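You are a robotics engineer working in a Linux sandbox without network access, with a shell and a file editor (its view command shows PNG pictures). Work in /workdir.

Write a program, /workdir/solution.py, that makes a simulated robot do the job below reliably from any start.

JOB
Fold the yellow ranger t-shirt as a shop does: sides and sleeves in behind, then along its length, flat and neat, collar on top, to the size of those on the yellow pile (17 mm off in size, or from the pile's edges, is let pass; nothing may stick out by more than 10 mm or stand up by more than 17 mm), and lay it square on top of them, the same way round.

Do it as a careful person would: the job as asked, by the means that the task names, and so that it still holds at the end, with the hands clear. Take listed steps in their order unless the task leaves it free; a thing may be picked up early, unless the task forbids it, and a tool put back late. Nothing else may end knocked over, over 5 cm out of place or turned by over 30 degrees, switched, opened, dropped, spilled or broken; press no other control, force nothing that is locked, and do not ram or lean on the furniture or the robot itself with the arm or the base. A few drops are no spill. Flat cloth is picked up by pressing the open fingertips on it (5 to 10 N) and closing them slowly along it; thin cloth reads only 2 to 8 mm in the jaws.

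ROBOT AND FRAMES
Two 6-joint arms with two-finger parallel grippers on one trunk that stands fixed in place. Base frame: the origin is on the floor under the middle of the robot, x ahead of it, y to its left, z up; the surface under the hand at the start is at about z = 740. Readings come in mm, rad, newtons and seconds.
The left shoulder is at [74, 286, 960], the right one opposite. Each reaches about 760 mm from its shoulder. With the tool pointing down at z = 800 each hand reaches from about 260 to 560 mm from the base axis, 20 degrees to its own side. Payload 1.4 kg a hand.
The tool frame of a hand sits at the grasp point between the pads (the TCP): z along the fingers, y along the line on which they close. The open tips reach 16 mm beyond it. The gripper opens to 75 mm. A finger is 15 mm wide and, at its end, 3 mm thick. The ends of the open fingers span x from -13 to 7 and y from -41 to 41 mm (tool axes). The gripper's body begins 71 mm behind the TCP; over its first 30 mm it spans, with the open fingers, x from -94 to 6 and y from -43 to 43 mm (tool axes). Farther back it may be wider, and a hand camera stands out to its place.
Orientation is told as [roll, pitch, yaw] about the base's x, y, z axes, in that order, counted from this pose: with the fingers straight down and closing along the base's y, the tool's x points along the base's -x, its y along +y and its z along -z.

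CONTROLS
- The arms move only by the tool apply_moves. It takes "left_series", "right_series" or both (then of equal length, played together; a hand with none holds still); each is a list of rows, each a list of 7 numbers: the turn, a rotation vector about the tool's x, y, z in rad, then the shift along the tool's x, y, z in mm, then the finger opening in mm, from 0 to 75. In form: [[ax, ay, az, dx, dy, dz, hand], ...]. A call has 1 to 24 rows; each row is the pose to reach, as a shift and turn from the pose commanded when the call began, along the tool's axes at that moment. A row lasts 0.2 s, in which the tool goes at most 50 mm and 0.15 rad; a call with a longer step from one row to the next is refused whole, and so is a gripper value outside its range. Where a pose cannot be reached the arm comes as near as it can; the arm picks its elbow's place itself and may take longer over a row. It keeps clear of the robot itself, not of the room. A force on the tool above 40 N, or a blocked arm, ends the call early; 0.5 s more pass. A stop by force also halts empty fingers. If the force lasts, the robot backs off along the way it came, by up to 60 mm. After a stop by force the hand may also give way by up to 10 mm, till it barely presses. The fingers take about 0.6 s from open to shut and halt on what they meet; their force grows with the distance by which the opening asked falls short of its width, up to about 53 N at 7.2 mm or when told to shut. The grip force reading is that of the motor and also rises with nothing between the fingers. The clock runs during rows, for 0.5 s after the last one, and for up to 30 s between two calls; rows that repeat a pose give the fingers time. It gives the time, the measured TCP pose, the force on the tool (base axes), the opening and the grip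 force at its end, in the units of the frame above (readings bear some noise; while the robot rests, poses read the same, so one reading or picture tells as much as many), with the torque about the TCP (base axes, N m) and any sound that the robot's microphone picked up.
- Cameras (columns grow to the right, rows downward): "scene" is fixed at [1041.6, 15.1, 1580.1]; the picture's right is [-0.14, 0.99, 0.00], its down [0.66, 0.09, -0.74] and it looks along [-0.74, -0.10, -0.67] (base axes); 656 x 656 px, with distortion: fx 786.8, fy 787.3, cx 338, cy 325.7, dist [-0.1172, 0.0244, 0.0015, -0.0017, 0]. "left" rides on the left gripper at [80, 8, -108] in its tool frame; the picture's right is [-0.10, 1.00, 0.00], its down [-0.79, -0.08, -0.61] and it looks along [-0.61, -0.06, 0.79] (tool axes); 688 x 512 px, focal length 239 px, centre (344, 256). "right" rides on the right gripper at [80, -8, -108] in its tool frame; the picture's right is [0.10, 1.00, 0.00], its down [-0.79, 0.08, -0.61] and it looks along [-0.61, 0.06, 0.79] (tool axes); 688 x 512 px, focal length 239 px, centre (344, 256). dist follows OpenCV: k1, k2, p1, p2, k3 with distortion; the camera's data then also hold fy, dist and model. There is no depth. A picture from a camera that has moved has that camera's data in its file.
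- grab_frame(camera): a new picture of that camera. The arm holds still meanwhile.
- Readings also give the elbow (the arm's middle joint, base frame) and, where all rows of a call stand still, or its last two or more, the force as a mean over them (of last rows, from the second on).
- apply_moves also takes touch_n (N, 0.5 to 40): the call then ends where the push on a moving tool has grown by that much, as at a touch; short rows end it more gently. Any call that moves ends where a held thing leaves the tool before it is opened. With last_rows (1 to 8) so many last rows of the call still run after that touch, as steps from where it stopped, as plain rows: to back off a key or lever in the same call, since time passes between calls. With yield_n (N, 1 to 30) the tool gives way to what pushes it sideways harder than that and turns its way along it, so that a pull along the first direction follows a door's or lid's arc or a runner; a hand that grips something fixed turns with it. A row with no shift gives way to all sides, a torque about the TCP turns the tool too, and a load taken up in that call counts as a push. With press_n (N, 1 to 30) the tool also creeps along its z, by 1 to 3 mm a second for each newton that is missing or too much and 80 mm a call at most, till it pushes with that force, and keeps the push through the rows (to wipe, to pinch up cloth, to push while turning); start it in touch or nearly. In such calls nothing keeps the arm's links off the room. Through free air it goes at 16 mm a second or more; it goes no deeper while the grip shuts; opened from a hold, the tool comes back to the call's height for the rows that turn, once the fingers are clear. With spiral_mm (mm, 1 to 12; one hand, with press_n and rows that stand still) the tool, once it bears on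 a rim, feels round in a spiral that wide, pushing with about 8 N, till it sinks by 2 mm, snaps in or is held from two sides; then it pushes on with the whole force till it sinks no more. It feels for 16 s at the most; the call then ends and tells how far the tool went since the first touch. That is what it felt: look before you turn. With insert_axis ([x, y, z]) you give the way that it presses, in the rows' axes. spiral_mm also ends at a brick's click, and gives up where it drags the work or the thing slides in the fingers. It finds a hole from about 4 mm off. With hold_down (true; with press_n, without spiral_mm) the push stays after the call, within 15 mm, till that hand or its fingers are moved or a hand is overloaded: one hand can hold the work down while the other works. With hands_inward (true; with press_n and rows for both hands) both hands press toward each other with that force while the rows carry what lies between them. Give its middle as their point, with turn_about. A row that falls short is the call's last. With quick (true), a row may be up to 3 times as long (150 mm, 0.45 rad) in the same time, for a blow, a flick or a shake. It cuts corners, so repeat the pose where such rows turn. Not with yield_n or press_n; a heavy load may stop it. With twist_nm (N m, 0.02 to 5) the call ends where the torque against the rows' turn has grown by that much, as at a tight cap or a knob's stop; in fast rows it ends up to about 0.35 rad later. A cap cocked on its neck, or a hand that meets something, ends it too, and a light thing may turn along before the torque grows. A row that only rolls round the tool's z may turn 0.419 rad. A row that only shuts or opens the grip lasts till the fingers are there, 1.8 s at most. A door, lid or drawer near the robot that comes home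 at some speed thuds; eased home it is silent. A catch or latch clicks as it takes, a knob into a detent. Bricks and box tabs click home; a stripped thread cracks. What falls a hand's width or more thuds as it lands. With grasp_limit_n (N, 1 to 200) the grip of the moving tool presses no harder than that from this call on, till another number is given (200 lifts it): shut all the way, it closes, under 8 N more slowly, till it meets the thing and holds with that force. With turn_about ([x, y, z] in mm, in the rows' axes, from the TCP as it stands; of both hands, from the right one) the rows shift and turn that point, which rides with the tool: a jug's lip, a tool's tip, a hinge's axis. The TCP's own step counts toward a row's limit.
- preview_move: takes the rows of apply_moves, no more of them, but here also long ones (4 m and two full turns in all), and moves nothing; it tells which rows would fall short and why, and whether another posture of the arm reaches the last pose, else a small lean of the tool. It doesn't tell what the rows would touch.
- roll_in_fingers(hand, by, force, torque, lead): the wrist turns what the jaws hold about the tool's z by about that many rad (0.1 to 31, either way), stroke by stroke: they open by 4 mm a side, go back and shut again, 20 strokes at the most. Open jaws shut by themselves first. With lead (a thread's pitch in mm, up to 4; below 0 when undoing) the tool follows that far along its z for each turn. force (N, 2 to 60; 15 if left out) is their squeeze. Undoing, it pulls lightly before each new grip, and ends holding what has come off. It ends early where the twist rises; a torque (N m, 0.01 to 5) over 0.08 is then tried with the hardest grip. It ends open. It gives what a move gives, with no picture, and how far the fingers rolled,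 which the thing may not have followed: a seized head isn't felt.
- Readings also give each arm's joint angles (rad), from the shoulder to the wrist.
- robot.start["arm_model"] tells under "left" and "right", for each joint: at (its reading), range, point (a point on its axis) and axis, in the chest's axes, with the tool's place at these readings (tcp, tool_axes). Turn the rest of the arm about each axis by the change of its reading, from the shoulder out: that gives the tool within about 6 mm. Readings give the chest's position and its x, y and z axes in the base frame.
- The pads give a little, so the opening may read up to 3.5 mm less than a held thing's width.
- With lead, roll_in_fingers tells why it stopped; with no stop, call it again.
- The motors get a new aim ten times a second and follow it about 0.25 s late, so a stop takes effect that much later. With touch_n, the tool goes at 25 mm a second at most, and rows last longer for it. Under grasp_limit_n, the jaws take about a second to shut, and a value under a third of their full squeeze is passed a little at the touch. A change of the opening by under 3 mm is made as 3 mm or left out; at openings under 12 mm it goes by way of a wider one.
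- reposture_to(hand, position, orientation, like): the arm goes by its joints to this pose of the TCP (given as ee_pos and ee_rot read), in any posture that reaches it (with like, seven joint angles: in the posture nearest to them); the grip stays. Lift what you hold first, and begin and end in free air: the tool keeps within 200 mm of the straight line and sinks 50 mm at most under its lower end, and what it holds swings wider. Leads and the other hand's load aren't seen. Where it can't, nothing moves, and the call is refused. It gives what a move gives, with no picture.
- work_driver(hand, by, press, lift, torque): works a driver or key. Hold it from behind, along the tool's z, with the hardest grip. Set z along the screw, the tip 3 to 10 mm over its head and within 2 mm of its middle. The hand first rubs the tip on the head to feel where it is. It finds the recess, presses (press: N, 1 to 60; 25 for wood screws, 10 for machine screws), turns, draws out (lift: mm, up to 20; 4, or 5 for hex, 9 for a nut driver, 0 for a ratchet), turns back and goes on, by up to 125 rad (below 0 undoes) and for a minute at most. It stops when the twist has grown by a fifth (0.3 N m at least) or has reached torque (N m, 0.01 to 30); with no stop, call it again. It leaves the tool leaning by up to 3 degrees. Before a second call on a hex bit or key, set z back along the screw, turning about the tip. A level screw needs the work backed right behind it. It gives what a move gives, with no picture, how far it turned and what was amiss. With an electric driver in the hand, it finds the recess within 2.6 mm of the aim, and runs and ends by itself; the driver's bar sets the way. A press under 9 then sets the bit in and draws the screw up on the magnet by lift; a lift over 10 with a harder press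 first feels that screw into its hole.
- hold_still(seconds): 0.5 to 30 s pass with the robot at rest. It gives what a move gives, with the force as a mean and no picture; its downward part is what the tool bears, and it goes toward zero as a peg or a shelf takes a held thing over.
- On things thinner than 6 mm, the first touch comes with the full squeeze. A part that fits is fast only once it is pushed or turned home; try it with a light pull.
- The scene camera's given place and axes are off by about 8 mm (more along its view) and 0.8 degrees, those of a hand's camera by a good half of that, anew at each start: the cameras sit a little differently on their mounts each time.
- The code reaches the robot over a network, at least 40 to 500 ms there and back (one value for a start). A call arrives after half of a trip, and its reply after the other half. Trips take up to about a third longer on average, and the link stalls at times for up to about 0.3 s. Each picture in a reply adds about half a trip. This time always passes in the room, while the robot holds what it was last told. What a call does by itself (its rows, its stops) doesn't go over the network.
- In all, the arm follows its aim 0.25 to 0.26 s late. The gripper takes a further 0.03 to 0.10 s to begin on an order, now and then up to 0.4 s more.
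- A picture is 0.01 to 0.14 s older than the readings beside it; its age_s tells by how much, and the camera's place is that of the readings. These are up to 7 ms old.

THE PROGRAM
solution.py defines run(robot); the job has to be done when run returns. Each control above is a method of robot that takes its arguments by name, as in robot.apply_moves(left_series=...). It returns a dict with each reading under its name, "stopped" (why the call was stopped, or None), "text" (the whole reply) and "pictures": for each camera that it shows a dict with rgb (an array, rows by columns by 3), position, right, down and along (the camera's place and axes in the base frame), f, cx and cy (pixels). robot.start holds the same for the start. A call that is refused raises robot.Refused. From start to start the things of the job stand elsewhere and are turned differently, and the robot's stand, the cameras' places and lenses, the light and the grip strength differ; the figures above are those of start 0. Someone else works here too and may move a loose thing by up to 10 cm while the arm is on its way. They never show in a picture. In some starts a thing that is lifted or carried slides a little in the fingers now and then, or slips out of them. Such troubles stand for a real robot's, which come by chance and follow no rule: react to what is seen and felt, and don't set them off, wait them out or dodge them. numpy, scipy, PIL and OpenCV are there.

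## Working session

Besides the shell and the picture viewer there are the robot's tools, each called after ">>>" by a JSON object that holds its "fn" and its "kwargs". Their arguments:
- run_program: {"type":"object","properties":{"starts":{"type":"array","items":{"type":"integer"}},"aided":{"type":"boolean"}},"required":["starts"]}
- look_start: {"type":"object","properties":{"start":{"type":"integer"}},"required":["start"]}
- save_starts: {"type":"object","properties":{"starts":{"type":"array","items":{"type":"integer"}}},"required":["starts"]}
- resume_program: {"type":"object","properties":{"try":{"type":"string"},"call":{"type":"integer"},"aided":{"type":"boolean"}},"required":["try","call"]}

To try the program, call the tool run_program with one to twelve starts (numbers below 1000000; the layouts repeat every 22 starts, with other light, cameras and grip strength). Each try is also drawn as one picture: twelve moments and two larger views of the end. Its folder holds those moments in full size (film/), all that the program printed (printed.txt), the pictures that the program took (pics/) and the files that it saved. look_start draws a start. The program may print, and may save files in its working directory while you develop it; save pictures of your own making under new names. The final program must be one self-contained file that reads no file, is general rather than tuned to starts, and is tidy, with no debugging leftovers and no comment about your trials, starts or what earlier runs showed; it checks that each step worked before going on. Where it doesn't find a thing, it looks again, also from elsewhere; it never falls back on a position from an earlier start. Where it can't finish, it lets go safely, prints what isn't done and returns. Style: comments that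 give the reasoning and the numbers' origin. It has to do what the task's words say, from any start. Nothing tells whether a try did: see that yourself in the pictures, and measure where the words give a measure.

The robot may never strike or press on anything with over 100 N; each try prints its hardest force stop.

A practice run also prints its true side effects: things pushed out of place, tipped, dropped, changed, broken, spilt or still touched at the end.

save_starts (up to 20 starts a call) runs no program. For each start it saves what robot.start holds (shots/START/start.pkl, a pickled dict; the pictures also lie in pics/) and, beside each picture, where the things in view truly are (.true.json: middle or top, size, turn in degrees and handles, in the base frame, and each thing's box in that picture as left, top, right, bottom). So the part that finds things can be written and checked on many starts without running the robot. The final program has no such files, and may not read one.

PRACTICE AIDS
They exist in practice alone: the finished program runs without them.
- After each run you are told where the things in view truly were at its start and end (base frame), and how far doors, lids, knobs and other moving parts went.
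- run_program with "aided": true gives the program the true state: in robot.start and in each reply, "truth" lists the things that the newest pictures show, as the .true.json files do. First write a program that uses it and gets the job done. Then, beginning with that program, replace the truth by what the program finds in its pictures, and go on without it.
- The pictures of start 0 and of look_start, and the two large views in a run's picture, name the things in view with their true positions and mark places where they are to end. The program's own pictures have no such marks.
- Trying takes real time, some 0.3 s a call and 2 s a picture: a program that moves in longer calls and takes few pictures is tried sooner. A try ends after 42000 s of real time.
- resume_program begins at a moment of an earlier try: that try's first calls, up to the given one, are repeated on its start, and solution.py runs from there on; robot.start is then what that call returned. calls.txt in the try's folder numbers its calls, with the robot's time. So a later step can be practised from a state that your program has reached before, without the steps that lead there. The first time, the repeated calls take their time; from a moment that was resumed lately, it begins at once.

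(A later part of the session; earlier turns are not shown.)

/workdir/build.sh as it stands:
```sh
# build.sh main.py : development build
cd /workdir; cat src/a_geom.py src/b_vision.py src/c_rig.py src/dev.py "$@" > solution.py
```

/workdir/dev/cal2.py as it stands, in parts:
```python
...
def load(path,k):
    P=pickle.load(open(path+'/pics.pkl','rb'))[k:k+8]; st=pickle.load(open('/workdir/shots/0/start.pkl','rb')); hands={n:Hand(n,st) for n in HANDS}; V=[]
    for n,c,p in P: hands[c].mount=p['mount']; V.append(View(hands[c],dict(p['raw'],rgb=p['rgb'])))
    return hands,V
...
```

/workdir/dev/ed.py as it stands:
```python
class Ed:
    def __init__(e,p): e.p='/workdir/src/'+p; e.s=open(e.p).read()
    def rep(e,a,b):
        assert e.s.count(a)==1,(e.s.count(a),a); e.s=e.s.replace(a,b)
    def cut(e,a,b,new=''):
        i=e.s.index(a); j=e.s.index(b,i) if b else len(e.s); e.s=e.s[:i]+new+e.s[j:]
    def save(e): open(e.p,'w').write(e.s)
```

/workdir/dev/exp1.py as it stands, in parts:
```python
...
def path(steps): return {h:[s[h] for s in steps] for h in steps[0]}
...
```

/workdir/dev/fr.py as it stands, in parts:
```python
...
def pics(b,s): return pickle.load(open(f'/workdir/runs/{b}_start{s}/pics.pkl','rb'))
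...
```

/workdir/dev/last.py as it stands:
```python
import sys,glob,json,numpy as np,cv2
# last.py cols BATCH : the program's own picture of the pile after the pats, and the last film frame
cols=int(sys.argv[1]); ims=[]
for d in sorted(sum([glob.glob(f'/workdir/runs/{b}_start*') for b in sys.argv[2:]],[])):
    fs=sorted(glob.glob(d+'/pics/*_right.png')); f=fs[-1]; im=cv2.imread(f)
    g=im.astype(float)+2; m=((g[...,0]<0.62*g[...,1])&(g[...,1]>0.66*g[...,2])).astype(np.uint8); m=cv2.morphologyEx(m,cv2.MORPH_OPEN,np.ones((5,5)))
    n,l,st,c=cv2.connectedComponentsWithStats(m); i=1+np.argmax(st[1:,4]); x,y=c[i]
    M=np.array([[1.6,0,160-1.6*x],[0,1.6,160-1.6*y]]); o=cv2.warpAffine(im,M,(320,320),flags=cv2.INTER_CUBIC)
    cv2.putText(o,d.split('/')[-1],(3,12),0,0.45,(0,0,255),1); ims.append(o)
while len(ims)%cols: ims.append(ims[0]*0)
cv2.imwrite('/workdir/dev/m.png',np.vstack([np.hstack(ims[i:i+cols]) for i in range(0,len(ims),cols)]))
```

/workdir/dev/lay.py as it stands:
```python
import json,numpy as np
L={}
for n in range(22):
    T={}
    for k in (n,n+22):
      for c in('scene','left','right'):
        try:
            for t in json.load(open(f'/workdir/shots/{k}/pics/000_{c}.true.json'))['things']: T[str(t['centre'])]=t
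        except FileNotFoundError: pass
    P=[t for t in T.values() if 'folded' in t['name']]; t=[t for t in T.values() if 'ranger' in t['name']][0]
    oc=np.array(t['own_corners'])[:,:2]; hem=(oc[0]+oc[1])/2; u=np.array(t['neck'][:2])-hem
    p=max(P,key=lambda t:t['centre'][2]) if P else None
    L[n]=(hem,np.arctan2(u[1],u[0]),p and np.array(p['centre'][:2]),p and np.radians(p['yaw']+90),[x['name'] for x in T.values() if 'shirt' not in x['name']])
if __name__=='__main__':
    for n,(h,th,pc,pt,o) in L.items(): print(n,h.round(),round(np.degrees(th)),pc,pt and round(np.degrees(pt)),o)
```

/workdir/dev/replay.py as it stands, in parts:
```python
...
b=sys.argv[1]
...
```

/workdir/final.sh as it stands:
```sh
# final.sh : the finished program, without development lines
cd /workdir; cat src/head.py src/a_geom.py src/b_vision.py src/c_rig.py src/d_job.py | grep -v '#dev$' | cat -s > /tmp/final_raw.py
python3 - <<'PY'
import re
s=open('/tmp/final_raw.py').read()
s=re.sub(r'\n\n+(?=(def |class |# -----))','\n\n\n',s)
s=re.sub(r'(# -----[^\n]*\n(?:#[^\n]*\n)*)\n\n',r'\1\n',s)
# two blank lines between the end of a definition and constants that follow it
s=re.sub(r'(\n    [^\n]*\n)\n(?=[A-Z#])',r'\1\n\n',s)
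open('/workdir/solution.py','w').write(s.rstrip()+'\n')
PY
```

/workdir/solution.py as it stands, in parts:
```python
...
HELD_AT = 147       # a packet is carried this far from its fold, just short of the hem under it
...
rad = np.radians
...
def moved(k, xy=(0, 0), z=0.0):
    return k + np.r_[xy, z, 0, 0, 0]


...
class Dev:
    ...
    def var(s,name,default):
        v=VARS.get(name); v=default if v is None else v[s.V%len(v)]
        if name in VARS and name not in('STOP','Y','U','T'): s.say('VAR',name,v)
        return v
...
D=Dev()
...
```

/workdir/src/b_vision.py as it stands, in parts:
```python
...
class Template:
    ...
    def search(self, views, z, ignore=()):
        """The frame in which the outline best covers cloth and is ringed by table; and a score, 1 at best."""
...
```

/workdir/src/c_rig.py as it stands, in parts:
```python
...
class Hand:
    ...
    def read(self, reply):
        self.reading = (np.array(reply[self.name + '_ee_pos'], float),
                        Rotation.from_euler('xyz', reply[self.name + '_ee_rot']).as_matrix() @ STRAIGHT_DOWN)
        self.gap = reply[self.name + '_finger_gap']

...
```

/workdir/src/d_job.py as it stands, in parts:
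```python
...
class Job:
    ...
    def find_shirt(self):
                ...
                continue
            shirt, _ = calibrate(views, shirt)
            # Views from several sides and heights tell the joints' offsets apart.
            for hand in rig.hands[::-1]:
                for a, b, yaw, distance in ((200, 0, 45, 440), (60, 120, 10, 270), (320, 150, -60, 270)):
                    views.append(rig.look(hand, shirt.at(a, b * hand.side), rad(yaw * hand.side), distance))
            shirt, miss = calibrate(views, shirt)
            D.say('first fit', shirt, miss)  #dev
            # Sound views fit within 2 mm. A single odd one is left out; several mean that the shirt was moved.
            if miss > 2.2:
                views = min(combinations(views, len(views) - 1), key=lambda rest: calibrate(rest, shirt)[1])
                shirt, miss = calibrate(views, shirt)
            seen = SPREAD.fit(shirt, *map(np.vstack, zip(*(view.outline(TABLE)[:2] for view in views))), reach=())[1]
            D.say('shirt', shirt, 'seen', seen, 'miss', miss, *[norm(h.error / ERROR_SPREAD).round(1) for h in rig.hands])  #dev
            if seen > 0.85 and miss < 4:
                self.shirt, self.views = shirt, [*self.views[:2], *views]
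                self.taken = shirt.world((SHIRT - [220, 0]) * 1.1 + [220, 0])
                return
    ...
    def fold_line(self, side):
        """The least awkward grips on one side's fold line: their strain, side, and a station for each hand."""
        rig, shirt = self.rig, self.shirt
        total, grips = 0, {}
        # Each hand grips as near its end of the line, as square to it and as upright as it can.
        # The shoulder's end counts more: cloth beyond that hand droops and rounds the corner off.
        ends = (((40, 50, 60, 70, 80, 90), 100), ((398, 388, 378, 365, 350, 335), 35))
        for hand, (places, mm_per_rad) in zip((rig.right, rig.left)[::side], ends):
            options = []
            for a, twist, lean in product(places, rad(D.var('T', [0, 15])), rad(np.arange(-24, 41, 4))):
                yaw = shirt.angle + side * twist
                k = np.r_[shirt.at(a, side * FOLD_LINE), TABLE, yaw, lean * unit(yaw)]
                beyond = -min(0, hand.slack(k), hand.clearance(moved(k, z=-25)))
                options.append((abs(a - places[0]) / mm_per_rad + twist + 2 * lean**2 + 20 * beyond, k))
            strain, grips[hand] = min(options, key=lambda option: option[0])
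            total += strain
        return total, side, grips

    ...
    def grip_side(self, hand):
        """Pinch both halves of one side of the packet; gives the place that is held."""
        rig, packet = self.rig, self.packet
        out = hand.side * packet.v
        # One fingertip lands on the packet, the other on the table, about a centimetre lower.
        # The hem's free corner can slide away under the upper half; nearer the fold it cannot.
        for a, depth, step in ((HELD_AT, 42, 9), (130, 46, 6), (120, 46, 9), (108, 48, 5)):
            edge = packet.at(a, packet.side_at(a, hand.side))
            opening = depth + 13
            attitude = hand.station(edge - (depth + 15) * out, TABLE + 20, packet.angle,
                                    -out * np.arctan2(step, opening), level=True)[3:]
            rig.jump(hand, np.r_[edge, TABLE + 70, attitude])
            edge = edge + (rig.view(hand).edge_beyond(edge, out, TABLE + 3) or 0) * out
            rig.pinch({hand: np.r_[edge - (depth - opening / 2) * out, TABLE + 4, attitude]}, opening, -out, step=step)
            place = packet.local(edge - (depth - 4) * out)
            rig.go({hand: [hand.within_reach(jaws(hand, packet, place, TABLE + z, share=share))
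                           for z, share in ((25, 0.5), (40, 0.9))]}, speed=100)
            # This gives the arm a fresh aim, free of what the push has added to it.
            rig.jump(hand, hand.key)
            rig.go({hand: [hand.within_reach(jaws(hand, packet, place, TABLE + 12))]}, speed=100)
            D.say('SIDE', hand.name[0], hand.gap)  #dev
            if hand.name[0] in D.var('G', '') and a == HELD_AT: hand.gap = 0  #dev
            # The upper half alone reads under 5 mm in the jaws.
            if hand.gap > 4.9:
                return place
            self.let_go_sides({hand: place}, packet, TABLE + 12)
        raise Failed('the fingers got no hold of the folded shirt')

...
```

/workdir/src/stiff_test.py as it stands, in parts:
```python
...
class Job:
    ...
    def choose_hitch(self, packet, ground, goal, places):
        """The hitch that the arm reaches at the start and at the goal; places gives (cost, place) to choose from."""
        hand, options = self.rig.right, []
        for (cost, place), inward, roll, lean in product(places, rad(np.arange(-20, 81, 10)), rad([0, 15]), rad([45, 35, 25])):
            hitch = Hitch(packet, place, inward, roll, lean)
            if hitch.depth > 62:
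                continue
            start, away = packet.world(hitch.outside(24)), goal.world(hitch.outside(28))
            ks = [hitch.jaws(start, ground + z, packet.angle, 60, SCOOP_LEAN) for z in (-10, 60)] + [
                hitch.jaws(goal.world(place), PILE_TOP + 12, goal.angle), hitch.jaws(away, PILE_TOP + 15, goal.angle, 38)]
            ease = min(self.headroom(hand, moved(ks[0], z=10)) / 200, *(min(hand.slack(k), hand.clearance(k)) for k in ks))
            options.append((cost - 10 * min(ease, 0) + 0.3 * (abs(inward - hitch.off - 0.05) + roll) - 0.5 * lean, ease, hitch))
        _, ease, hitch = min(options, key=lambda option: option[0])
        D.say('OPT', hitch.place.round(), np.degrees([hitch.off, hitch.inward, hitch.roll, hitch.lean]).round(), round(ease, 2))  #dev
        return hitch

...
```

```bash
cd /workdir; cat > /tmp/c5.py <<'EOF'
import glob,re,numpy as np
from numpy import array
R=[]
for d in sorted(glob.glob('/workdir/runs/05[78]_start*')+glob.glob('/workdir/runs/046_start*')):
    try: T=open(d+'/log.txt').read()
    except: continue
    if 'FORCED' in T: continue
    m=re.search(r"TRUE pat .* cor (\S+) pile \('\[(-?\d+),(-?\d+),\d+\]', (\S+)\)",T)
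    if not m: continue
    c=array(eval(m[1]),float); X,Y,H=map(float,m.groups()[1:]); U=array([np.cos(np.radians(H)),np.sin(np.radians(H))]); V=array([-U[1],U[0]])
    q=(c-[X,Y])@array([U,V]).T; o=[q[np.argmax(q@s)] for s in((-1,1),(1,1),(-1,-1),(1,-1))]
    R.append((int(d[-4:]),int(d[-4:])%22,int(re.search(r' side (-?1) ',T)[1]),len(re.findall('SIDE',T)),o[0][0]+114.5,o[2][0]+114.5,o[1][0]-114.5,o[3][0]-114.5,o[0][1]-94.5,o[1][1]-94.5,o[2][1]+94.5,o[3][1]+94.5))
R=array(R); np.set_printoptions(linewidth=220,suppress=True,threshold=99999)
print('start L side n | rear l r | front l r | left rear front | right rear front'); print(R.round().astype(int)); 
for s in(1,-1): m=(R[:,3]==2)&(R[:,2]==s); print(R[m].mean(0).round(1),'\n',R[m].std(0).round(1))
EOF
python3 /tmp/c5.py; python3 - <<'EOF'
import pickle
P=pickle.load(open('/workdir/runs/058_start6880/pics.pkl','rb'))
for n,c,p in P:
    if n=='pat':
        for t in p['truth']: print({k:v for k,v in t.items()})
EOF
```

```text
start L side n | rear l r | front l r | left rear front | right rear front
[[5742    0    1    2  -10    0  -28  -11  -10    8    1   21]
 [5765    1    1    2   -8   -4  -22  -18   -8   -4   -4   12]
 [5788    2    1    2   -3   -5  -20  -22   -5    2   -3   -1]
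 [5813    5   -1    2    2   -3  -21  -15    1   10    6   13]
 [5837    7    1    4   -6   19  -29  -31  -13   -7   -2    9]
 [5864   12   -1    2    6   -4  -20  -18   11    7   -4   -1]
 [5887   13    1    2    4  -11  -12  -30    7  -28    9    1]
 [5910   14    1    2   -2   -3  -21  -16   -3  -13   -2   11]
 [5933   15    1    2   -2   -3  -30  -23   -2    1    2   10]
 [5959   19   -1    2    5    0  -27  -19    4   -3    6    5]
 [5982   20    1    2    8    6   -9  -11   -1   -7    3   -9]
 [6005   21   -1    2    6    1   -8  -15    6   -9   10   -2]
 [6603    3   -1    2    7   -5  -19  -22    7    6   12   -5]
 [6628    6   -1    3   11   -2   -7  -26   10    5   12   -2]
 [6654   10   -1    2    2   -1  -19  -24   -1   -6   -2   -7]
 [6683   17   -1    2    0   -7  -23  -21    5   10   17   -4]
 [6778    2    1    2    9   -2  -15  -15    1   -5   -6    6]
 [6814   16    1    2    2    3  -24  -24    1  -23   -6    6]
 [6820    0    1    2    3   -6  -13  -22   -3   -6    2    1]
 [6880   16    1    2  -11   -7  -41  -31   -4   17   -2   -2]
 [6902   16    1    2    2    2  -22  -14   -3   -6  -13   -7]
 [6928   20    1    3   11   -3   -9  -17   14   -7   27   18]
 [6950   20    1    3   10    8   -3  -15    1  -18    3    3]
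 [6968   16    1    2   -6    3  -17  -20   -3  -10   -9    5]
 [6990   16    1    2    4   -8  -19  -15    3   -9    8    1]
 [7009   13    1    3   21    0  -13  -28   11   -6   17    4]
 [7038   20    1    3    6   13  -12  -10   -6  -15   -6   -2]
 [7056   16    1    2  -11  -11  -35  -26   -1    3  -11   -6]
 [7093    9   -1    3   21    6  -19  -12    9   10   18   16]
 [7114    8    1    3   -1    6  -28  -27  -10    5   -9    2]
 [7213   19   -1    3    1    0   -9  -25   -9   -8    3   -2]]
[6414.3   10.9    1.     2.    -1.5   -3.1  -22.   -19.9   -2.    -5.4   -2.1    3.3] 
 [527.8   7.1   0.    0.    6.4   5.    8.4   6.1   4.2  10.9   6.1   7.7]
[6225.9   12.4   -1.     2.     4.    -2.5  -19.7  -19.2    4.8    2.2    6.4   -0.2] 
 [369.5   6.4   0.    0.    2.2   2.6   5.3   3.2   3.8   7.4   7.2   6.3]
{'name': 'yellow ranger t-shirt', 'centre': [370.0, -342.0, 813.0], 'corners': [[293.0, -458.0, 816.0], [494.0, -419.0, 809.0], [445.0, -217.0, 795.0], [254.0, -275.0, 822.0]], 'top_z': 834.0, 'own_corners': [[449.0, -291.0, 809.0], [447.0, -362.0, 811.0], [419.0, -318.0, 807.0], [415.0, -361.0, 814.0]], 'lies_open': 0.31, 'neck': [481.0, -303.0, 804.0]}
{'name': 'folded yellow t-shirt', 'centre': [394.0, -340.0, 792.0], 'size': [189.0, 229.0, 21.0], 'yaw': -79.0, 'tilt': 0, 'foot_top_z': [782.0, 802.0]}
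{'name': 'folded yellow t-shirt', 'centre': [401.0, -336.0, 750.0], 'size': [189.0, 229.0, 21.0], 'yaw': -81.0, 'tilt': 0, 'foot_top_z': [738.0, 762.0]}
```

```bash
cd /workdir; for s in 6880 7056 6902 6968 6990; do echo == $s; grep -h "DOCK\|PUSH\| AT \|PATH\| packet \|TRUE H \|pile (.*x\|first fit\|shirt (" runs/058_start$s/log.txt | cut -c13-260 | sed 's/own.*neck/neck/'; done
```

```text
== 6880
first fit (256,86 10.3) 2.3051344172078774
shirt (260,88 11.0) seen 1.0 miss 1.2206028496892039 3.8 3.7
pile (292,-410 -4.5) 207 x 178 [81.  5.]
packet (350,35 9.2) 214 x 201 [(96, -100), (100, -101), (101, -100)]
packet (351,37 -0.1) 211 x 203 [(98, -99), (102, -101), (102, -102)]
TRUE H top 777.0 c [442,31,752] neck [557,41,742] hd -0.3 sides [207,198,198,184] cor [[341,-60],[548,-67],[546,131],[348,124]] pile ('[401,-419,792]', -6.0)
pile (289,-412 -4.6) 209 x 178 [82.  5.]
DOCK (393,-420 -4.6) (388,-340 11.4)
PUSH (393,-420 -4.6) (388,-340 11.4) a 14 way [90.  0.] to 1.0 lean [ 0. -0.]
pile (285,-367 12.5) 208 x 177 [82.  5.]
AT [-4. -6.] [-6.  4.] 23 14
pile (265,-363 13.4) 214 x 207 [96. 12.]
PUSH (369,-338 13.4) (393,-420 -4.6) a -4 way [90.  0.] to 1.0 lean [0. 0.]
pile (289,-415 -3.7) 217 x 202 [97. 14.]
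== 7056
first fit (256,88 10.1) 2.2260498072948
shirt (259,89 11.0) seen 1.0 miss 0.9001455620082319 4.0 2.9
pile (290,-410 -5.1) 209 x 178 [81.  5.]
packet (368,15 9.0) 218 x 202 [(101, -104), (103, -97), (99, -96)]
packet (365,18 3.3) 218 x 206 [(103, -105), (106, -97), (101, -99)]
TRUE H top 780.0 c [457,18,751] neck [576,28,742] hd 2.5 sides [212,184,206,197] cor [[363,-87],[575,-73],[562,111],[356,110]] pile ('[401,-419,792]', -6.0)
pile (289,-412 -4.8) 210 x 178 [82.  5.]
DOCK (393,-421 -4.8) (389,-341 11.2)
PUSH (393,-421 -4.8) (389,-341 11.2) a 14 way [90.  0.] to 1.0 lean [ 0. -0.]
pile (287,-364 12.4) 209 x 177 [82.  6.]
AT [-4. -7.] [-4.  1.] 24 13
pile (272,-366 11.9) 219 x 202 [99. 14.]
PUSH (379,-343 11.9) (393,-421 -4.8) a 5 way [90.  0.] to 1.0 lean [0. 0.]
pile (281,-416 -5.5) 220 x 201 [100.  14.]
== 6902
first fit (255,88 10.2) 2.1872450804391295
shirt (255,88 10.2) seen 1.0 miss 2.1872450804391295 4.2 4.5
pile (290,-410 -6.1) 210 x 178 [81.  5.]
PATH slack r -0.07 s [339. 203. 779.] [10. 24.  4.]
packet (361,33 4.9) 216 x 206 [(103, -101), (103, -104), (106, -105)]
packet (361,37 5.3) 215 x 209 [(104, -101), (105, -105), (109, -106)]
TRUE H top 776.0 c [456,44,751] neck [575,58,742] hd 4.4 sides [217,180,207,187] cor [[364,-54],[581,-36],[558,143],[351,133]] pile ('[401,-419,792]', -6.0)
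pile (291,-412 -6.1) 209 x 177 [80.  5.]
DOCK (395,-423 -6.1) (390,-323 1.9)
PUSH (395,-423 -6.1) (390,-323 1.9) a 9 way [90.  0.] to 1.0 lean [ 0. -0.]
pile (287,-327 4.1) 209 x 177 [80.  4.]
AT [-3. -5.] [-3. -1.] 21 10
pile (280,-327 4.5) 219 x 209 [99.  3.]
PUSH (389,-318 4.5) (395,-423 -6.1) a -3 way [90.  0.] to 1.0 lean [0. 0.]
pile (282,-419 -6.9) 218 x 209 [98.  5.]
== 6968
first fit (256,89 9.9) 2.1996909446114103
shirt (256,89 9.9) seen 1.0 miss 2.1996909446114103 3.4 4.0
pile (288,-409 -6.8) 210 x 178 [80.  5.]
packet (358,28 5.2) 214 x 194 [(98, -97), (95, -99), (97, -88)]
packet (359,29 6.5) 220 x 199 [(99, -99), (100, -103), (100, -97)]
TRUE H top 775.0 c [456,40,752] neck [571,69,742] hd 7.6 sides [208,170,211,189] cor [[373,-65],[578,-28],[557,141],[346,123]] pile ('[401,-419,792]', -6.0)
pile (289,-412 -6.6) 210 x 178 [80.  5.]
DOCK (393,-424 -6.6) (389,-324 1.4)
PUSH (393,-424 -6.6) (389,-324 1.4) a 9 way [90.  0.] to 1.0 lean [ 0. -0.]
pile (286,-328 3.0) 210 x 177 [81.  5.]
AT [-3. -5.] [-1.  0.] 22 12
pile (277,-327 3.4) 219 x 195 [101.  20.]
PUSH (386,-321 3.4) (393,-424 -6.6) a -6 way [90.  0.] to 1.0 lean [0. 0.]
pile (279,-410 -8.1) 220 x 195 [101.  21.]
== 6990
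first fit (256,87 10.1) 2.199346342584616
shirt (256,87 10.1) seen 1.0 miss 2.199346342584616 4.4 4.2
pile (290,-410 -6.5) 209 x 178 [81.  5.]
PATH slack r -0.08 s [335. 206. 812.] [11. 24.  6.]
PATH slack r -0.07 s [334. 206. 809.] [11. 24.  6.]
PATH slack r -0.05 s [329. 203. 782.] [10. 24.  5.]
PATH slack r -0.08 s [336. 206. 783.] [10. 24.  4.]
packet (350,29 3.3) 223 x 189 [(95, -95), (95, -95), (91, -93)]
packet (351,31 3.9) 222 x 193 [(96, -96), (97, -98), (96, -94)]
TRUE H top 774.0 c [449,40,751] neck [565,54,742] hd 3.8 sides [225,168,212,184] cor [[351,-58],[576,-37],[555,130],[343,126]] pile ('[401,-419,792]', -6.0)
pile (290,-413 -6.2) 209 x 177 [80.  5.]
DOCK (394,-424 -6.2) (389,-324 1.8)
PUSH (394,-424 -6.2) (389,-324 1.8) a 9 way [90.  0.] to 1.0 lean [ 0. -0.]
pile (288,-328 3.7) 210 x 177 [81.  5.]
AT [-3. -6.] [-3.  0.] 23 10
pile (280,-323 1.1) 219 x 192 [104.   9.]
PUSH (390,-321 1.1) (394,-424 -6.2) a -8 way [90.  0.] to 1.0 lean [0. 0.]
pile (275,-403 -9.9) 221 x 191 [105.   9.]
```

```bash
cd /workdir; python3 - <<'EOF'
import glob,re,sys,numpy as np
sys.path.insert(0,'dev'); from lay import L
R=[]
for d in sorted(glob.glob('runs/05[678]_start*')):
    try: T=open(d+'/log.txt').read()
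    except: continue
    a=re.search(r'first fit \((\S+),(\S+) (\S+)\) (\S+)',T); b=re.search(r' shirt \((\S+),(\S+) (\S+)\) seen \S+ miss (\S+)',T)
    if not a: continue
    n=int(d[-4:])%22; t=np.r_[L[n][0],np.degrees(L[n][1]),0]
    print(d[-13:],'L%d'%n,(np.array(a.groups(),float)-t).round(1),(np.array(b.groups(),float)-t).round(1))
EOF
cat dev/replay.py
```

```text
057_start6603 L3 [ 3.5 -1.  -0.1  1.7] [ 3.5 -1.  -0.1  1.7]
057_start6628 L6 [ 1.   1.5 -0.2  0.9] [ 1.   1.5 -0.2  0.9]
057_start6654 L10 [1.5 3.  0.5 1.1] [1.5 3.  0.5 1.1]
057_start6683 L17 [ 4.  -1.  -0.   0.9] [ 4.  -1.  -0.   0.9]
057_start6696 L8 [ 3.5 -1.5 -0.4  1.5] [ 3.5 -1.5 -0.4  1.5]
057_start6722 L12 [ 2.   1.  -0.3  1.2] [ 2.   1.  -0.3  1.2]
057_start6746 L14 [ 1.   1.5 -0.4  1.8] [ 1.   1.5 -0.4  1.8]
057_start6775 L21 [2.  1.  0.3 1.1] [2.  1.  0.3 1.1]
057_start6778 L2 [ 1.5  0.  -0.1  1.1] [ 1.5  0.  -0.1  1.1]
057_start6814 L16 [ 4.5  0.  -0.4  2.2] [ 4.5  0.  -0.4  2.2]
057_start6820 L0 [10.   0.   0.9  4.2] [ 2.   0.  -0.2  0.9]
057_start6862 L20 [ 1.  -4.5 -0.1  1.6] [ 1.  -4.5 -0.1  1.6]
058_start6880 L16 [ 4.5  0.  -0.2  2.3] [8.5 2.  0.5 1.2]
058_start6902 L16 [ 3.5  2.  -0.3  2.2] [ 3.5  2.  -0.3  2.2]
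058_start6928 L20 [ 3.  -5.5  0.  16.5] [ 1.  -3.5 -0.3  0.9]
058_start6950 L20 [ 2.  -5.5  0.1 15.2] [ 1.  -4.5 -0.3  1.2]
058_start6968 L16 [ 4.5  3.  -0.6  2.2] [ 4.5  3.  -0.6  2.2]
058_start6990 L16 [ 4.5  1.  -0.4  2.2] [ 4.5  1.  -0.4  2.2]
058_start7009 L13 [ 3.   0.5 -0.2  1.2] [ 3.   0.5 -0.2  1.2]
058_start7038 L20 [ 0.  -4.5 -0.3 10.8] [ 0.  -3.5 -0.4  1. ]
058_start7056 L16 [ 4.5  2.  -0.4  2.2] [7.5 3.  0.5 0.9]
058_start7093 L9 [ 3.  1. -0.  1.] [ 3.  1. -0.  1.]
058_start7114 L8 [ 2.5  0.5 -0.4  1.6] [ 2.5  0.5 -0.4  1.6]
058_start7213 L19 [ 3.  -3.  -0.   1.6] [ 3.  -3.  -0.   1.6]
import sys,glob,json,os,pickle,numpy as np,cv2
sys.path.insert(0,'/workdir/dev')
import fake
# replay.py BATCH start... : run the dev build on the pictures that a final-form try saved (ideal arm); logs go to /tmp/rep_startN
class Rep(fake.Fake):
    def __init__(s,M,b,n):
        L=fake.L; fake.L={n:None}; super().__init__(M,n); fake.L=L
        d=f'/workdir/runs/{b}_start{n}'; s.fs=sorted(glob.glob(d+'/pics/*.png'))[3:]; s.calls=[l.split() for l in open(d+'/calls.txt') if l[0].isdigit()]; s.n=0; s.grabs=[int(c[0]) for c in s.calls if c[-1]=='grab_frame']; s.k=0
    def out(s):
        s.n+=1; r=super().out(); r['t']=float(s.calls[min(s.n,len(s.calls))-1][1]); return r
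    def grab_frame(s,camera):
        if camera=='scene': return {'pictures':{'scene':s.start['pictures']['scene']}}
        while s.k<len(s.fs) and camera not in s.fs[s.k].split('/')[-1]: s.M['D'].say('SKIPPED',s.fs[s.k]); s.k+=1
        if s.k>=len(s.fs): raise SystemExit
        f=s.fs[s.k]; s.n=s.grabs[s.k]; s.k+=1; c=json.load(open(f[:-3]+'json')); s.M['D'].say('PIC',f.split('/')[-1],'call',s.n)
        return {'pictures':{camera:dict(c,rgb=cv2.imread(f)[...,::-1].copy())}}
b=sys.argv[1]
for n in sys.argv[2:]:
    d=f'/tmp/rep_start{n}'; os.makedirs(d,exist_ok=True); os.chdir(d); M={}; exec(open('/workdir/solution.py').read(),M)
    M['D'].placed=lambda *a:0; f=Rep(M,b,int(n)); sv=M['D'].save
    M['D'].save=lambda job,step:(sv(job,step),M['D'].say('CALL',f.n))
    try: M['run'](f)
    except SystemExit: pass
```

```bash
cd /workdir; head -c 2500 dev/hm2.py; echo; echo ----; head -c 2000 dev/hm.py
```

```text
import sys,glob,re; sys.path.insert(0,'/workdir/dev')
from hm import *
ims=[]; R=[]; nm=sys.argv[1]
for a in sys.argv[2:]: R+=[a.split(':')] if ':' in a else [(a,d.split('start')[1]) for d in sorted(glob.glob(f'/workdir/runs/{a}_start*'))]
for b,s in R:
    P=pics(b,s); T=open(f'/workdir/runs/{b}_start{s}/log.txt').read()
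    if 'TRUE '+nm not in T: continue
    top,x,y,t=map(float,re.findall(r"TRUE "+nm+r" top (\S+) .*pile \('\[(-?\d+),(-?\d+),\d+\]', (\S+)\)",T)[-1])
    H,mid,sc,off=height(get(P,nm),get(P,nm+'2'),(x,y),np.radians(t),790,860,(-130,130),(-115,115)); p=np.nanpercentile(H-802,[10,50,90,99]); print(s,round(sc,2),off,p,'true top',top-802,'-> median',top-802-p[3]+p[1])
    ims.append(show(H-p[3]+top-802,mid,802,s))
save(ims,3)

----
import sys; sys.path.insert(0,'/workdir/dev')
from fr import *
from lay import L
from scipy import ndimage
def ortho(p,o,th,z,ar,br,res):
    a,b=np.meshgrid(np.arange(ar[1],ar[0],-res),np.arange(br[1],br[0],-res),indexing='ij'); u=np.array([np.cos(th),np.sin(th)])
    c,R=cam(p); Q=(np.stack([o[0]+a*u[0]-b*u[1],o[1]+a*u[1]+b*u[0],np.full_like(a,z)],-1)-c)@R; w=np.maximum(Q[...,2],1)
    return cv2.remap(np.ascontiguousarray(p['rgb'][...,::-1]),(Q[...,0]/w*p['f']+p['cx']).astype(np.float32),(Q[...,1]/w*p['f']+p['cy']).astype(np.float32),cv2.INTER_CUBIC)
def hp(im):
    g=np.log(im[...,1].astype(np.float32)+im[...,2]+8); return cv2.GaussianBlur(g,(0,0),0.8)-cv2.GaussianBlur(g,(0,0),5)
def height(p,q,o,th,z0,z1,ar=(-140,140),br=(-130,130),res=1.0,sig=5):
    zs=np.arange(z0,z1,1.5); G=lambda x:cv2.GaussianBlur(x,(0,0),sig)
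    d=(cam(q)[0]-cam(p)[0])[:2]; n=np.array([-d[1],d[0]])/np.linalg.norm(d); best=None
    A=[hp(ortho(p,o,th,z,ar,br,res)) for z in zs]; mid=ortho(p,o,th,zs.mean(),ar,br,res); m=mid[...,0]<0.62*mid[...,1]
    for off in np.arange(-6,6.1,1.0):
        S=[]
        for z,a in zip(zs,A):
            b=hp(ortho(q,np.array(o)+off*n,th,z,ar,br,res)); S.append(G(a*b)/np.sqrt(G(a*a)*G(b*b)+1e-10))
        S=np.array(S); sc=S.max(0)[m].mean()
        if best is None or sc>best[0]: best=(sc,S,off)
    S=ndimage.gaussian_filter(best[1],(0.7,2,2)); H=zs[S.argmax(0)]; return np.where(m&(S.max(0)>0.35),H,np.nan),mid,best[0],best[2]
def show(H,mid,base,label):
    c=cv2.applyColorMap(np.clip(np.nan_to_num((H-base)/45*255),0,255).astype(np.uint8),cv2.COLORMAP_JET); c[np.isnan(H)]=0
    for i in range(30,H.shape[0]-10,30):
        for j in range(35,H.shape[1]-10,32):
            w=H[i-4:i+5,j-4:j+5]
            if np.isfinite(w).mean()>.5: cv2.putText(c,'%d'%(np.nanmedian(w)-base),(j-8,i+4),0,0.38,(0,0,0),1)
    mid=mid.copy(); cv2.putText(mid,label,(3,12),0,0.45,(0,0,255),1); return np.hstack([mid,c])
if __name__=='__main__':
    ims=[]
    for a in sys.argv[1:]:
```

```bash
cd /workdir; timeout 550 python3 dev/hm2.py pat 058
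```

```text
6880 0.91 -2.0 [10.5 18.  27.  31.5] true top 32.0 -> median 18.5
6902 0.88 0.0 [10.5 18.  24.  28.5] true top 30.0 -> median 19.5
6928 0.89 0.0 [18.  25.5 33.  42. ] true top 32.0 -> median 15.5
6950 0.93 0.0 [16.5 21.  25.5 31.5] true top 31.0 -> median 20.5
6968 0.92 0.0 [10.5 19.5 25.5 28.5] true top 33.0 -> median 24.0
6990 0.9 0.0 [12.  19.5 24.  28.5] true top 28.0 -> median 19.0
7009 0.89 0.0 [15.  21.  27.  37.5] true top 35.0 -> median 18.5
7038 0.91 -1.0 [15.  22.5 28.5 31.5] true top 30.0 -> median 21.0
7056 0.94 -2.0 [ 9.  18.  25.5 40.5] true top 31.0 -> median 8.5
7093 0.85 -1.0 [15.  24.  33.  37.5] true top 36.0 -> median 22.5
7114 0.89 -1.0 [ 9.  13.5 21.  48. ] true top 37.0 -> median 2.5
7213 0.89 0.0 [18.  25.5 31.5 34.5] true top 38.0 -> median 29.0
```

View /workdir/dev/m.png

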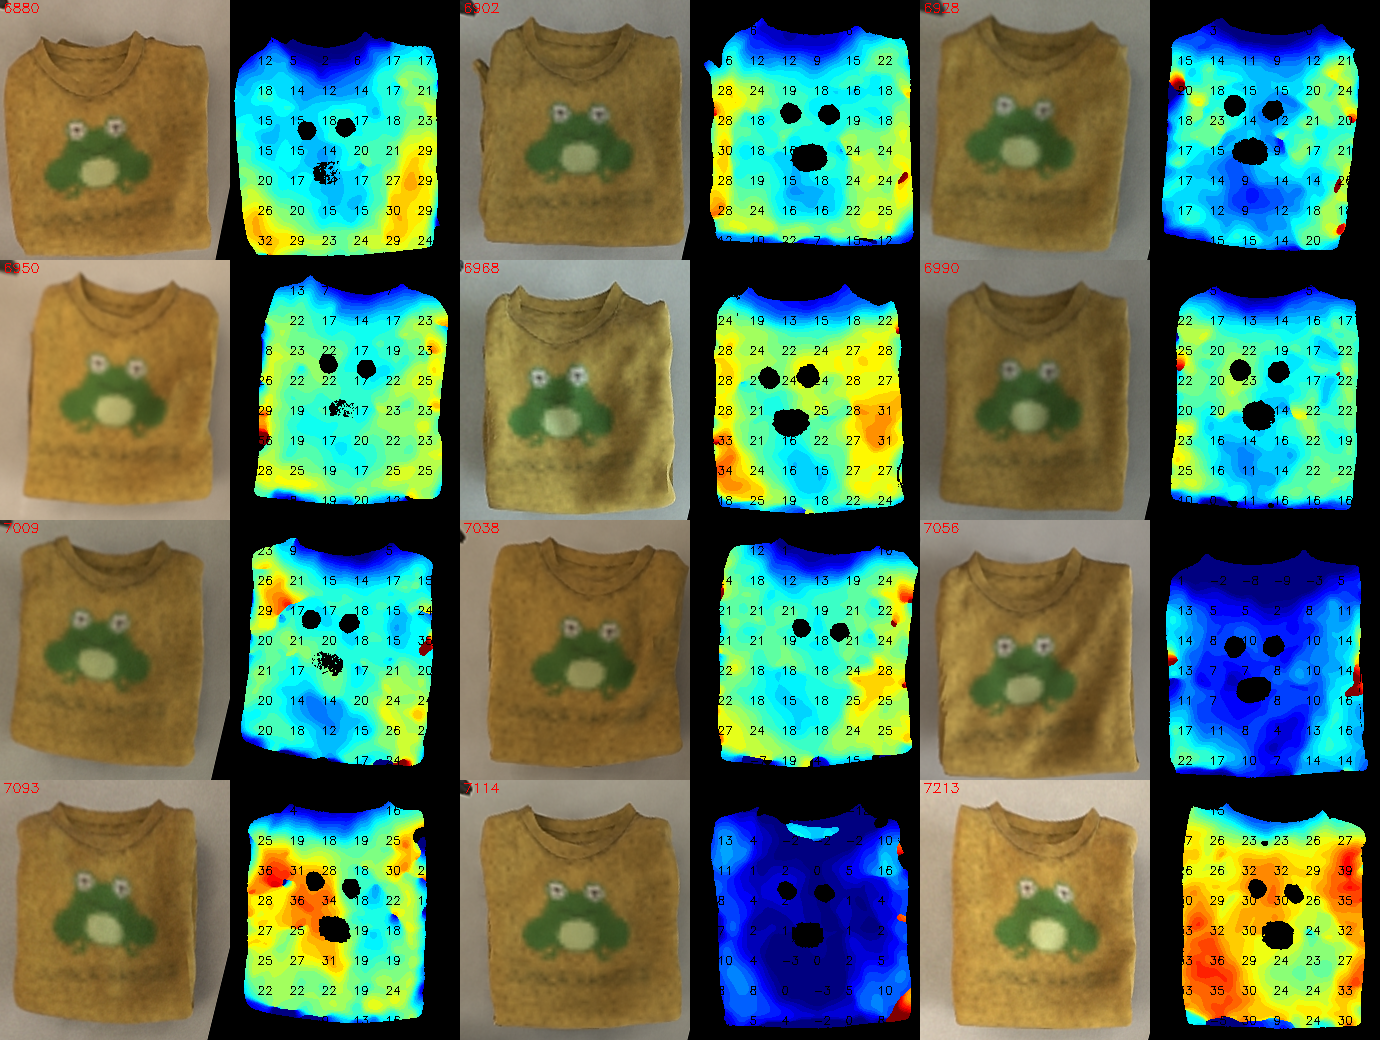

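```bash
cd /workdir; cat > /tmp/p.py <<'EOF'
import sys; sys.path.insert(0,'/workdir/dev')
from ed import Ed
e=Ed('d_job.py')
e.rep("rad(D.var('T', [0, 15]))","rad([0, 15])")
e.rep("(40, 50, 60, 70, 80, 90)","(40, 50, 60, 70, 80)")
e.rep("""            # Sound views fit within 2 mm. A single odd one is left out; several mean that the shirt was moved.
            if miss > 2.2:""","""            # Sound views fit within about 2 mm. A single odd one is left out; several mean that the shirt was moved.
            if miss > 3:""")
e.rep("""            if hand.gap > 4.9:
                return place
""","""            if hand.gap > 4.9:
                # Letting go once leaves this side drawn some 7 mm toward the collar.
                return place - [7 * (a < HELD_AT), 0]
""")
e.save()
EOF
python3 /tmp/p.py; bash build.sh src/d_job.py; echo "VARS={'G':['','l','r']}" >> solution.py; timeout 400 python3 dev/fake.py 16 22 59; bash final.sh; grep -n "[^A-Z]D\.\|VARS\|#dev" solution.py; python3 -c "import solution; print('ok')"; python3 -m pyflakes solution.py; wc solution.py; awk 'length>130' solution.py | wc -l; cp solution.py src/final_059.py; cp src/d_job.py src/d_job_059.py
```

```text
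The shirt lies folded on the pile.
-- 16 t 240 []
The shirt lies folded on the pile.
-- 22 t 262 ['37. l -0.08 s [601.  30. 782.] [ 5. 28.  2.]']
The shirt lies folded on the pile.
-- 59 t 272 []
ok
 1364  9534 73191 solution.py
1
python3.13: No module named pyflakes
```

>>> {"fn": "run_program", "kwargs": {"starts": [7260,7284,7308,7332,7356,7380,7404,7428,7452,7476,7500,7521]}}

```text
start 7260: the program ran to its end; ended at 296 s after 167 calls; force stops 0; side effects: none; picture: runs/059_start7260/film.png
truly, at the start (base frame, mm): yellow ranger t-shirt middle [431.0, -85.0, 742.0], its own corners (two of the hem, then the upper outer ends) [[186.0, 62.0, 742.0], [214.0, -270.0, 742.0], [566.0, -327.0, 743.0], [524.0, 176.0, 743.0]], the middle of its top edge [633.0, -68.0, 742.0], 100% lying open; folded yellow t-shirt middle [354.0, -588.0, 792.0], turned -120.0 degrees; folded yellow t-shirt middle [359.0, -590.0, 771.0], turned -119.0 degrees; folded yellow t-shirt middle [356.0, -583.0, 750.0], turned -122.0 degrees
truly, at the end (base frame, mm): yellow ranger t-shirt middle [338.0, -581.0, 813.0], its own corners (two of the hem, then the upper outer ends) [[415.0, -599.0, 809.0], [369.0, -642.0, 810.0], [313.0, -646.0, 814.0], [348.0, -642.0, 824.0]], the middle of its top edge [440.0, -636.0, 804.0], 30% lying open; folded yellow t-shirt middle [354.0, -586.0, 750.0], turned -122.0 degrees
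The shirt lies folded on the pile.

start 7284: the program ran to its end; ended at 271 s after 167 calls; force stops 0; side effects: none; picture: runs/059_start7284/film.png
truly, at the start (base frame, mm): yellow ranger t-shirt middle [412.0, -39.0, 742.0], its own corners (two of the hem, then the upper outer ends) [[198.0, 150.0, 742.0], [165.0, -182.0, 742.0], [501.0, -301.0, 743.0], [551.0, 201.0, 743.0]], the middle of its top edge [614.0, -59.0, 742.0], 100% lying open; folded yellow t-shirt middle [347.0, -488.0, 792.0], turned -115.0 degrees; folded yellow t-shirt middle [354.0, -491.0, 771.0], turned -114.0 degrees; folded yellow t-shirt middle [351.0, -482.0, 750.0], turned -117.0 degrees
truly, at the end (base frame, mm): yellow ranger t-shirt middle [324.0, -490.0, 813.0], its own corners (two of the hem, then the upper outer ends) [[415.0, -486.0, 809.0], [366.0, -557.0, 811.0], [322.0, -516.0, 807.0], [343.0, -555.0, 817.0]], the middle of its top edge [420.0, -563.0, 804.0], 31% lying open; folded yellow t-shirt middle [343.0, -491.0, 792.0], turned -117.0 degrees; folded yellow t-shirt middle [350.0, -491.0, 771.0], turned -116.0 degrees; folded yellow t-shirt middle [344.0, -487.0, 750.0], turned -117.0 degrees
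The shirt lies folded on the pile.

start 7308: the program ran to its end; ended at 247 s after 167 calls; force stops 0; side effects: none; picture: runs/059_start7308/film.png
truly, at the start (base frame, mm): yellow ranger t-shirt middle [421.0, -91.0, 742.0], its own corners (two of the hem, then the upper outer ends) [[186.0, 70.0, 742.0], [193.0, -263.0, 742.0], [542.0, -341.0, 743.0], [530.0, 164.0, 743.0]], the middle of its top edge [624.0, -86.0, 742.0], 100% lying open; folded yellow t-shirt middle [298.0, -412.0, 792.0], turned -92.0 degrees; folded yellow t-shirt middle [308.0, -415.0, 771.0], turned -91.0 degrees; folded yellow t-shirt middle [302.0, -411.0, 750.0], turned -94.0 degrees
truly, at the end (base frame, mm): yellow ranger t-shirt middle [285.0, -417.0, 813.0], its own corners (two of the hem, then the upper outer ends) [[362.0, -379.0, 807.0], [339.0, -465.0, 813.0], [338.0, -394.0, 807.0], [333.0, -459.0, 820.0]], the middle of its top edge [408.0, -432.0, 804.0], 31% lying open; folded yellow t-shirt middle [312.0, -420.0, 771.0], turned -94.0 degrees; folded yellow t-shirt middle [305.0, -418.0, 750.0], turned -95.0 degrees
The shirt lies folded on the pile.

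start 7332: the program ran to its end; ended at 241 s after 180 calls; force stops 0; side effects: none; picture: runs/059_start7332/film.png
truly, at the start (base frame, mm): yellow ranger t-shirt middle [406.0, 2.0, 742.0], its own corners (two of the hem, then the upper outer ends) [[170.0, 161.0, 742.0], [180.0, -172.0, 742.0], [529.0, -247.0, 743.0], [513.0, 258.0, 743.0]], the middle of its top edge [609.0, 8.0, 742.0], 100% lying open; folded yellow t-shirt middle [380.0, -442.0, 792.0], turned -113.0 degrees; folded yellow t-shirt middle [387.0, -446.0, 771.0], turned -112.0 degrees; folded yellow t-shirt middle [383.0, -437.0, 750.0], turned -114.0 degrees
truly, at the end (base frame, mm): yellow ranger t-shirt middle [372.0, -437.0, 814.0], its own corners (two of the hem, then the upper outer ends) [[448.0, -450.0, 812.0], [428.0, -497.0, 808.0], [438.0, -420.0, 825.0], [381.0, -406.0, 813.0]], the middle of its top edge [475.0, -485.0, 804.0], 29% lying open; folded yellow t-shirt middle [380.0, -444.0, 792.0], turned -114.0 degrees; folded yellow t-shirt middle [388.0, -447.0, 771.0], turned -113.0 degrees; folded yellow t-shirt middle [382.0, -442.0, 750.0], turned -114.0 degrees
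The shirt lies folded on the pile.

start 7356: the program ran to its end; ended at 233 s after 167 calls; force stops 0; side effects: none; picture: runs/059_start7356/film.png
truly, at the start (base frame, mm): yellow ranger t-shirt middle [492.0, 52.0, 742.0], its own corners (two of the hem, then the upper outer ends) [[241.0, 187.0, 742.0], [284.0, -144.0, 742.0], [639.0, -184.0, 743.0], [573.0, 317.0, 743.0]], the middle of its top edge [693.0, 78.0, 742.0], 100% lying open; folded yellow t-shirt middle [352.0, -470.0, 792.0], turned -85.0 degrees; folded yellow t-shirt middle [364.0, -466.0, 771.0], turned -84.0 degrees; folded yellow t-shirt middle [358.0, -464.0, 750.0], turned -86.0 degrees
truly, at the end (base frame, mm): yellow ranger t-shirt middle [341.0, -475.0, 813.0], its own corners (two of the hem, then the upper outer ends) [[416.0, -422.0, 806.0], [412.0, -517.0, 812.0], [382.0, -451.0, 808.0], [389.0, -518.0, 817.0]], the middle of its top edge [456.0, -449.0, 804.0], 31% lying open; folded yellow t-shirt middle [361.0, -468.0, 750.0], turned -87.0 degrees
The shirt lies folded on the pile.

start 7380: the program ran to its end; ended at 288 s after 180 calls; force stops 0; side effects: none; picture: runs/059_start7380/film.png
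truly, at the start (base frame, mm): yellow ranger t-shirt middle [539.0, -111.0, 742.0], its own corners (two of the hem, then the upper outer ends) [[341.0, 94.0, 742.0], [282.0, -234.0, 742.0], [607.0, -380.0, 743.0], [697.0, 117.0, 743.0]], the middle of its top edge [739.0, -147.0, 742.0], 100% lying open; folded yellow t-shirt middle [392.0, -473.0, 792.0], turned -105.0 degrees; folded yellow t-shirt middle [400.0, -482.0, 771.0], turned -104.0 degrees; folded yellow t-shirt middle [395.0, -473.0, 750.0], turned -107.0 degrees
truly, at the end (base frame, mm): yellow ranger t-shirt middle [381.0, -459.0, 815.0], its own corners (two of the hem, then the upper outer ends) [[459.0, -451.0, 810.0], [443.0, -516.0, 811.0], [443.0, -423.0, 830.0], [401.0, -480.0, 807.0]], the middle of its top edge [492.0, -497.0, 804.0], 29% lying open; folded yellow t-shirt middle [390.0, -472.0, 792.0], turned -107.0 degrees; folded yellow t-shirt middle [399.0, -479.0, 771.0], turned -106.0 degrees; folded yellow t-shirt middle [393.0, -476.0, 750.0], turned -107.0 degrees
The shirt lies folded on the pile.

start 7404: the program ran to its end; ended at 249 s after 180 calls; force stops 0; side effects: none; picture: runs/059_start7404/film.png
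truly, at the start (base frame, mm): yellow ranger t-shirt middle [429.0, 110.0, 742.0], its own corners (two of the hem, then the upper outer ends) [[207.0, 289.0, 742.0], [189.0, -43.0, 742.0], [530.0, -148.0, 743.0], [557.0, 356.0, 743.0]], the middle of its top edge [632.0, 99.0, 742.0], 100% lying open; folded yellow t-shirt middle [441.0, -367.0, 792.0], turned -95.0 degrees; folded yellow t-shirt middle [452.0, -372.0, 771.0], turned -94.0 degrees; folded yellow t-shirt middle [446.0, -368.0, 750.0], turned -96.0 degrees
truly, at the end (base frame, mm): yellow ranger t-shirt middle [430.0, -366.0, 817.0], its own corners (two of the hem, then the upper outer ends) [[511.0, -346.0, 810.0], [503.0, -394.0, 807.0], [484.0, -324.0, 832.0], [418.0, -328.0, 813.0]], the middle of its top edge [542.0, -369.0, 804.0], 26% lying open; folded yellow t-shirt middle [446.0, -370.0, 792.0], turned -96.0 degrees; folded yellow t-shirt middle [456.0, -375.0, 771.0], turned -94.0 degrees; folded yellow t-shirt middle [450.0, -374.0, 750.0], turned -96.0 degrees
The shirt lies folded on the pile.

start 7428: the program ran to its end; ended at 211 s after 153 calls; force stops 0; side effects: none; picture: runs/059_start7428/film.png
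truly, at the start (base frame, mm): yellow ranger t-shirt middle [537.0, 94.0, 742.0], its own corners (two of the hem, then the upper outer ends) [[278.0, 213.0, 742.0], [342.0, -114.0, 742.0], [698.0, -132.0, 743.0], [601.0, 364.0, 743.0]], the middle of its top edge [736.0, 133.0, 742.0], 100% lying open; folded yellow t-shirt middle [400.0, -286.0, 792.0], turned -84.0 degrees; folded yellow t-shirt middle [412.0, -282.0, 771.0], turned -83.0 degrees; folded yellow t-shirt middle [406.0, -279.0, 750.0], turned -86.0 degrees
truly, at the end (base frame, mm): yellow ranger t-shirt middle [386.0, -285.0, 813.0], its own corners (two of the hem, then the upper outer ends) [[461.0, -238.0, 809.0], [453.0, -326.0, 814.0], [430.0, -239.0, 811.0], [430.0, -339.0, 817.0]], the middle of its top edge [505.0, -264.0, 804.0], 30% lying open; folded yellow t-shirt middle [400.0, -286.0, 792.0], turned -84.0 degrees; folded yellow t-shirt middle [412.0, -282.0, 771.0], turned -83.0 degrees; folded yellow t-shirt middle [406.0, -279.0, 750.0], turned -86.0 degrees
The shirt lies folded on the pile.

start 7452: the program ran to its end; ended at 276 s after 167 calls; force stops 0; side effects: none; picture: runs/059_start7452/film.png
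truly, at the start (base frame, mm): yellow ranger t-shirt middle [479.0, 128.0, 742.0], its own corners (two of the hem, then the upper outer ends) [[221.0, 250.0, 742.0], [282.0, -78.0, 742.0], [637.0, -99.0, 743.0], [546.0, 397.0, 743.0]], the middle of its top edge [678.0, 165.0, 742.0], 100% lying open; folded yellow t-shirt middle [401.0, -419.0, 792.0], turned -96.0 degrees; folded yellow t-shirt middle [411.0, -425.0, 771.0], turned -95.0 degrees; folded yellow t-shirt middle [405.0, -421.0, 750.0], turned -98.0 degrees
truly, at the end (base frame, mm): yellow ranger t-shirt middle [383.0, -419.0, 813.0], its own corners (two of the hem, then the upper outer ends) [[466.0, -396.0, 808.0], [440.0, -468.0, 815.0], [436.0, -400.0, 807.0], [415.0, -474.0, 822.0]], the middle of its top edge [501.0, -436.0, 804.0], 30% lying open; folded yellow t-shirt middle [395.0, -421.0, 792.0], turned -97.0 degrees; folded yellow t-shirt middle [405.0, -427.0, 771.0], turned -96.0 degrees; folded yellow t-shirt middle [400.0, -426.0, 750.0], turned -98.0 degrees
The shirt lies folded on the pile.

start 7476: the program ran to its end; ended at 237 s after 167 calls; force stops 0; side effects: none; picture: runs/059_start7476/film.png
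truly, at the start (base frame, mm): yellow ranger t-shirt middle [442.0, 7.0, 742.0], its own corners (two of the hem, then the upper outer ends) [[173.0, 102.0, 742.0], [266.0, -218.0, 742.0], [622.0, -204.0, 743.0], [482.0, 281.0, 743.0]], the middle of its top edge [637.0, 63.0, 742.0], 100% lying open; folded yellow t-shirt middle [343.0, -402.0, 792.0], turned -79.0 degrees; folded yellow t-shirt middle [354.0, -396.0, 771.0], turned -78.0 degrees; folded yellow t-shirt middle [348.0, -392.0, 750.0], turned -80.0 degrees
truly, at the end (base frame, mm): yellow ranger t-shirt middle [331.0, -409.0, 812.0], its own corners (two of the hem, then the upper outer ends) [[399.0, -350.0, 808.0], [405.0, -443.0, 812.0], [337.0, -379.0, 807.0], [391.0, -441.0, 818.0]], the middle of its top edge [453.0, -401.0, 804.0], 31% lying open
The shirt lies folded on the pile.

start 7500: the program ran to its end; ended at 281 s after 167 calls; force stops 0; side effects: none; picture: runs/059_start7500/film.png
truly, at the start (base frame, mm): yellow ranger t-shirt middle [492.0, -115.0, 742.0], its own corners (two of the hem, then the upper outer ends) [[211.0, -67.0, 742.0], [356.0, -366.0, 742.0], [705.0, -292.0, 743.0], [484.0, 162.0, 743.0]], the middle of its top edge [674.0, -27.0, 742.0], 100% lying open; folded yellow t-shirt middle [494.0, -552.0, 792.0], turned -103.0 degrees; folded yellow t-shirt middle [503.0, -563.0, 771.0], turned -102.0 degrees; folded yellow t-shirt middle [498.0, -554.0, 750.0], turned -105.0 degrees
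truly, at the end (base frame, mm): yellow ranger t-shirt middle [482.0, -541.0, 812.0], its own corners (two of the hem, then the upper outer ends) [[563.0, -534.0, 806.0], [532.0, -624.0, 812.0], [510.0, -545.0, 807.0], [517.0, -603.0, 817.0]], the middle of its top edge [599.0, -572.0, 804.0], 31% lying open; folded yellow t-shirt middle [501.0, -552.0, 771.0], turned -103.0 degrees; folded yellow t-shirt middle [496.0, -547.0, 750.0], turned -103.0 degrees
The shirt lies folded on the pile.

start 7521: the program ran to its end; ended at 246 s after 169 calls; force stops 0; side effects: none; picture: runs/059_start7521/film.png
truly, at the start (base frame, mm): yellow ranger t-shirt middle [541.0, -52.0, 742.0], its own corners (two of the hem, then the upper outer ends) [[324.0, 134.0, 742.0], [296.0, -198.0, 742.0], [634.0, -313.0, 743.0], [676.0, 190.0, 743.0]], the middle of its top edge [743.0, -69.0, 742.0], 100% lying open
truly, at the end (base frame, mm): yellow ranger t-shirt middle [487.0, -471.0, 814.0], its own corners (two of the hem, then the upper outer ends) [[552.0, -500.0, 814.0], [541.0, -531.0, 809.0], [546.0, -444.0, 821.0], [527.0, -438.0, 812.0]], the middle of its top edge [585.0, -537.0, 804.0], 28% lying open; folded yellow t-shirt middle [500.0, -476.0, 792.0], turned -122.0 degrees; folded yellow t-shirt middle [506.0, -477.0, 771.0], turned -122.0 degrees; folded yellow t-shirt middle [502.0, -471.0, 750.0], turned -120.0 degrees
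The shirt lies folded on the pile.
```

```bash
cd /workdir; python3 dev/last.py 4 059; ls runs/059_start7404 runs/059_start7404/film; cat runs/059_start7404/printed.txt
```

```text
runs/059_start7404:
calls.txt
film
film.png
pics
printed.txt
solution.py

runs/059_start7404/film:
00_0s.png
01_19s.png
02_40s.png
03_62s.png
04_78s.png
05_96s.png
06_108s.png
07_130s.png
08_152s.png
09_179s.png
10_213s.png
11_249s.png
The shirt lies folded on the pile.
```

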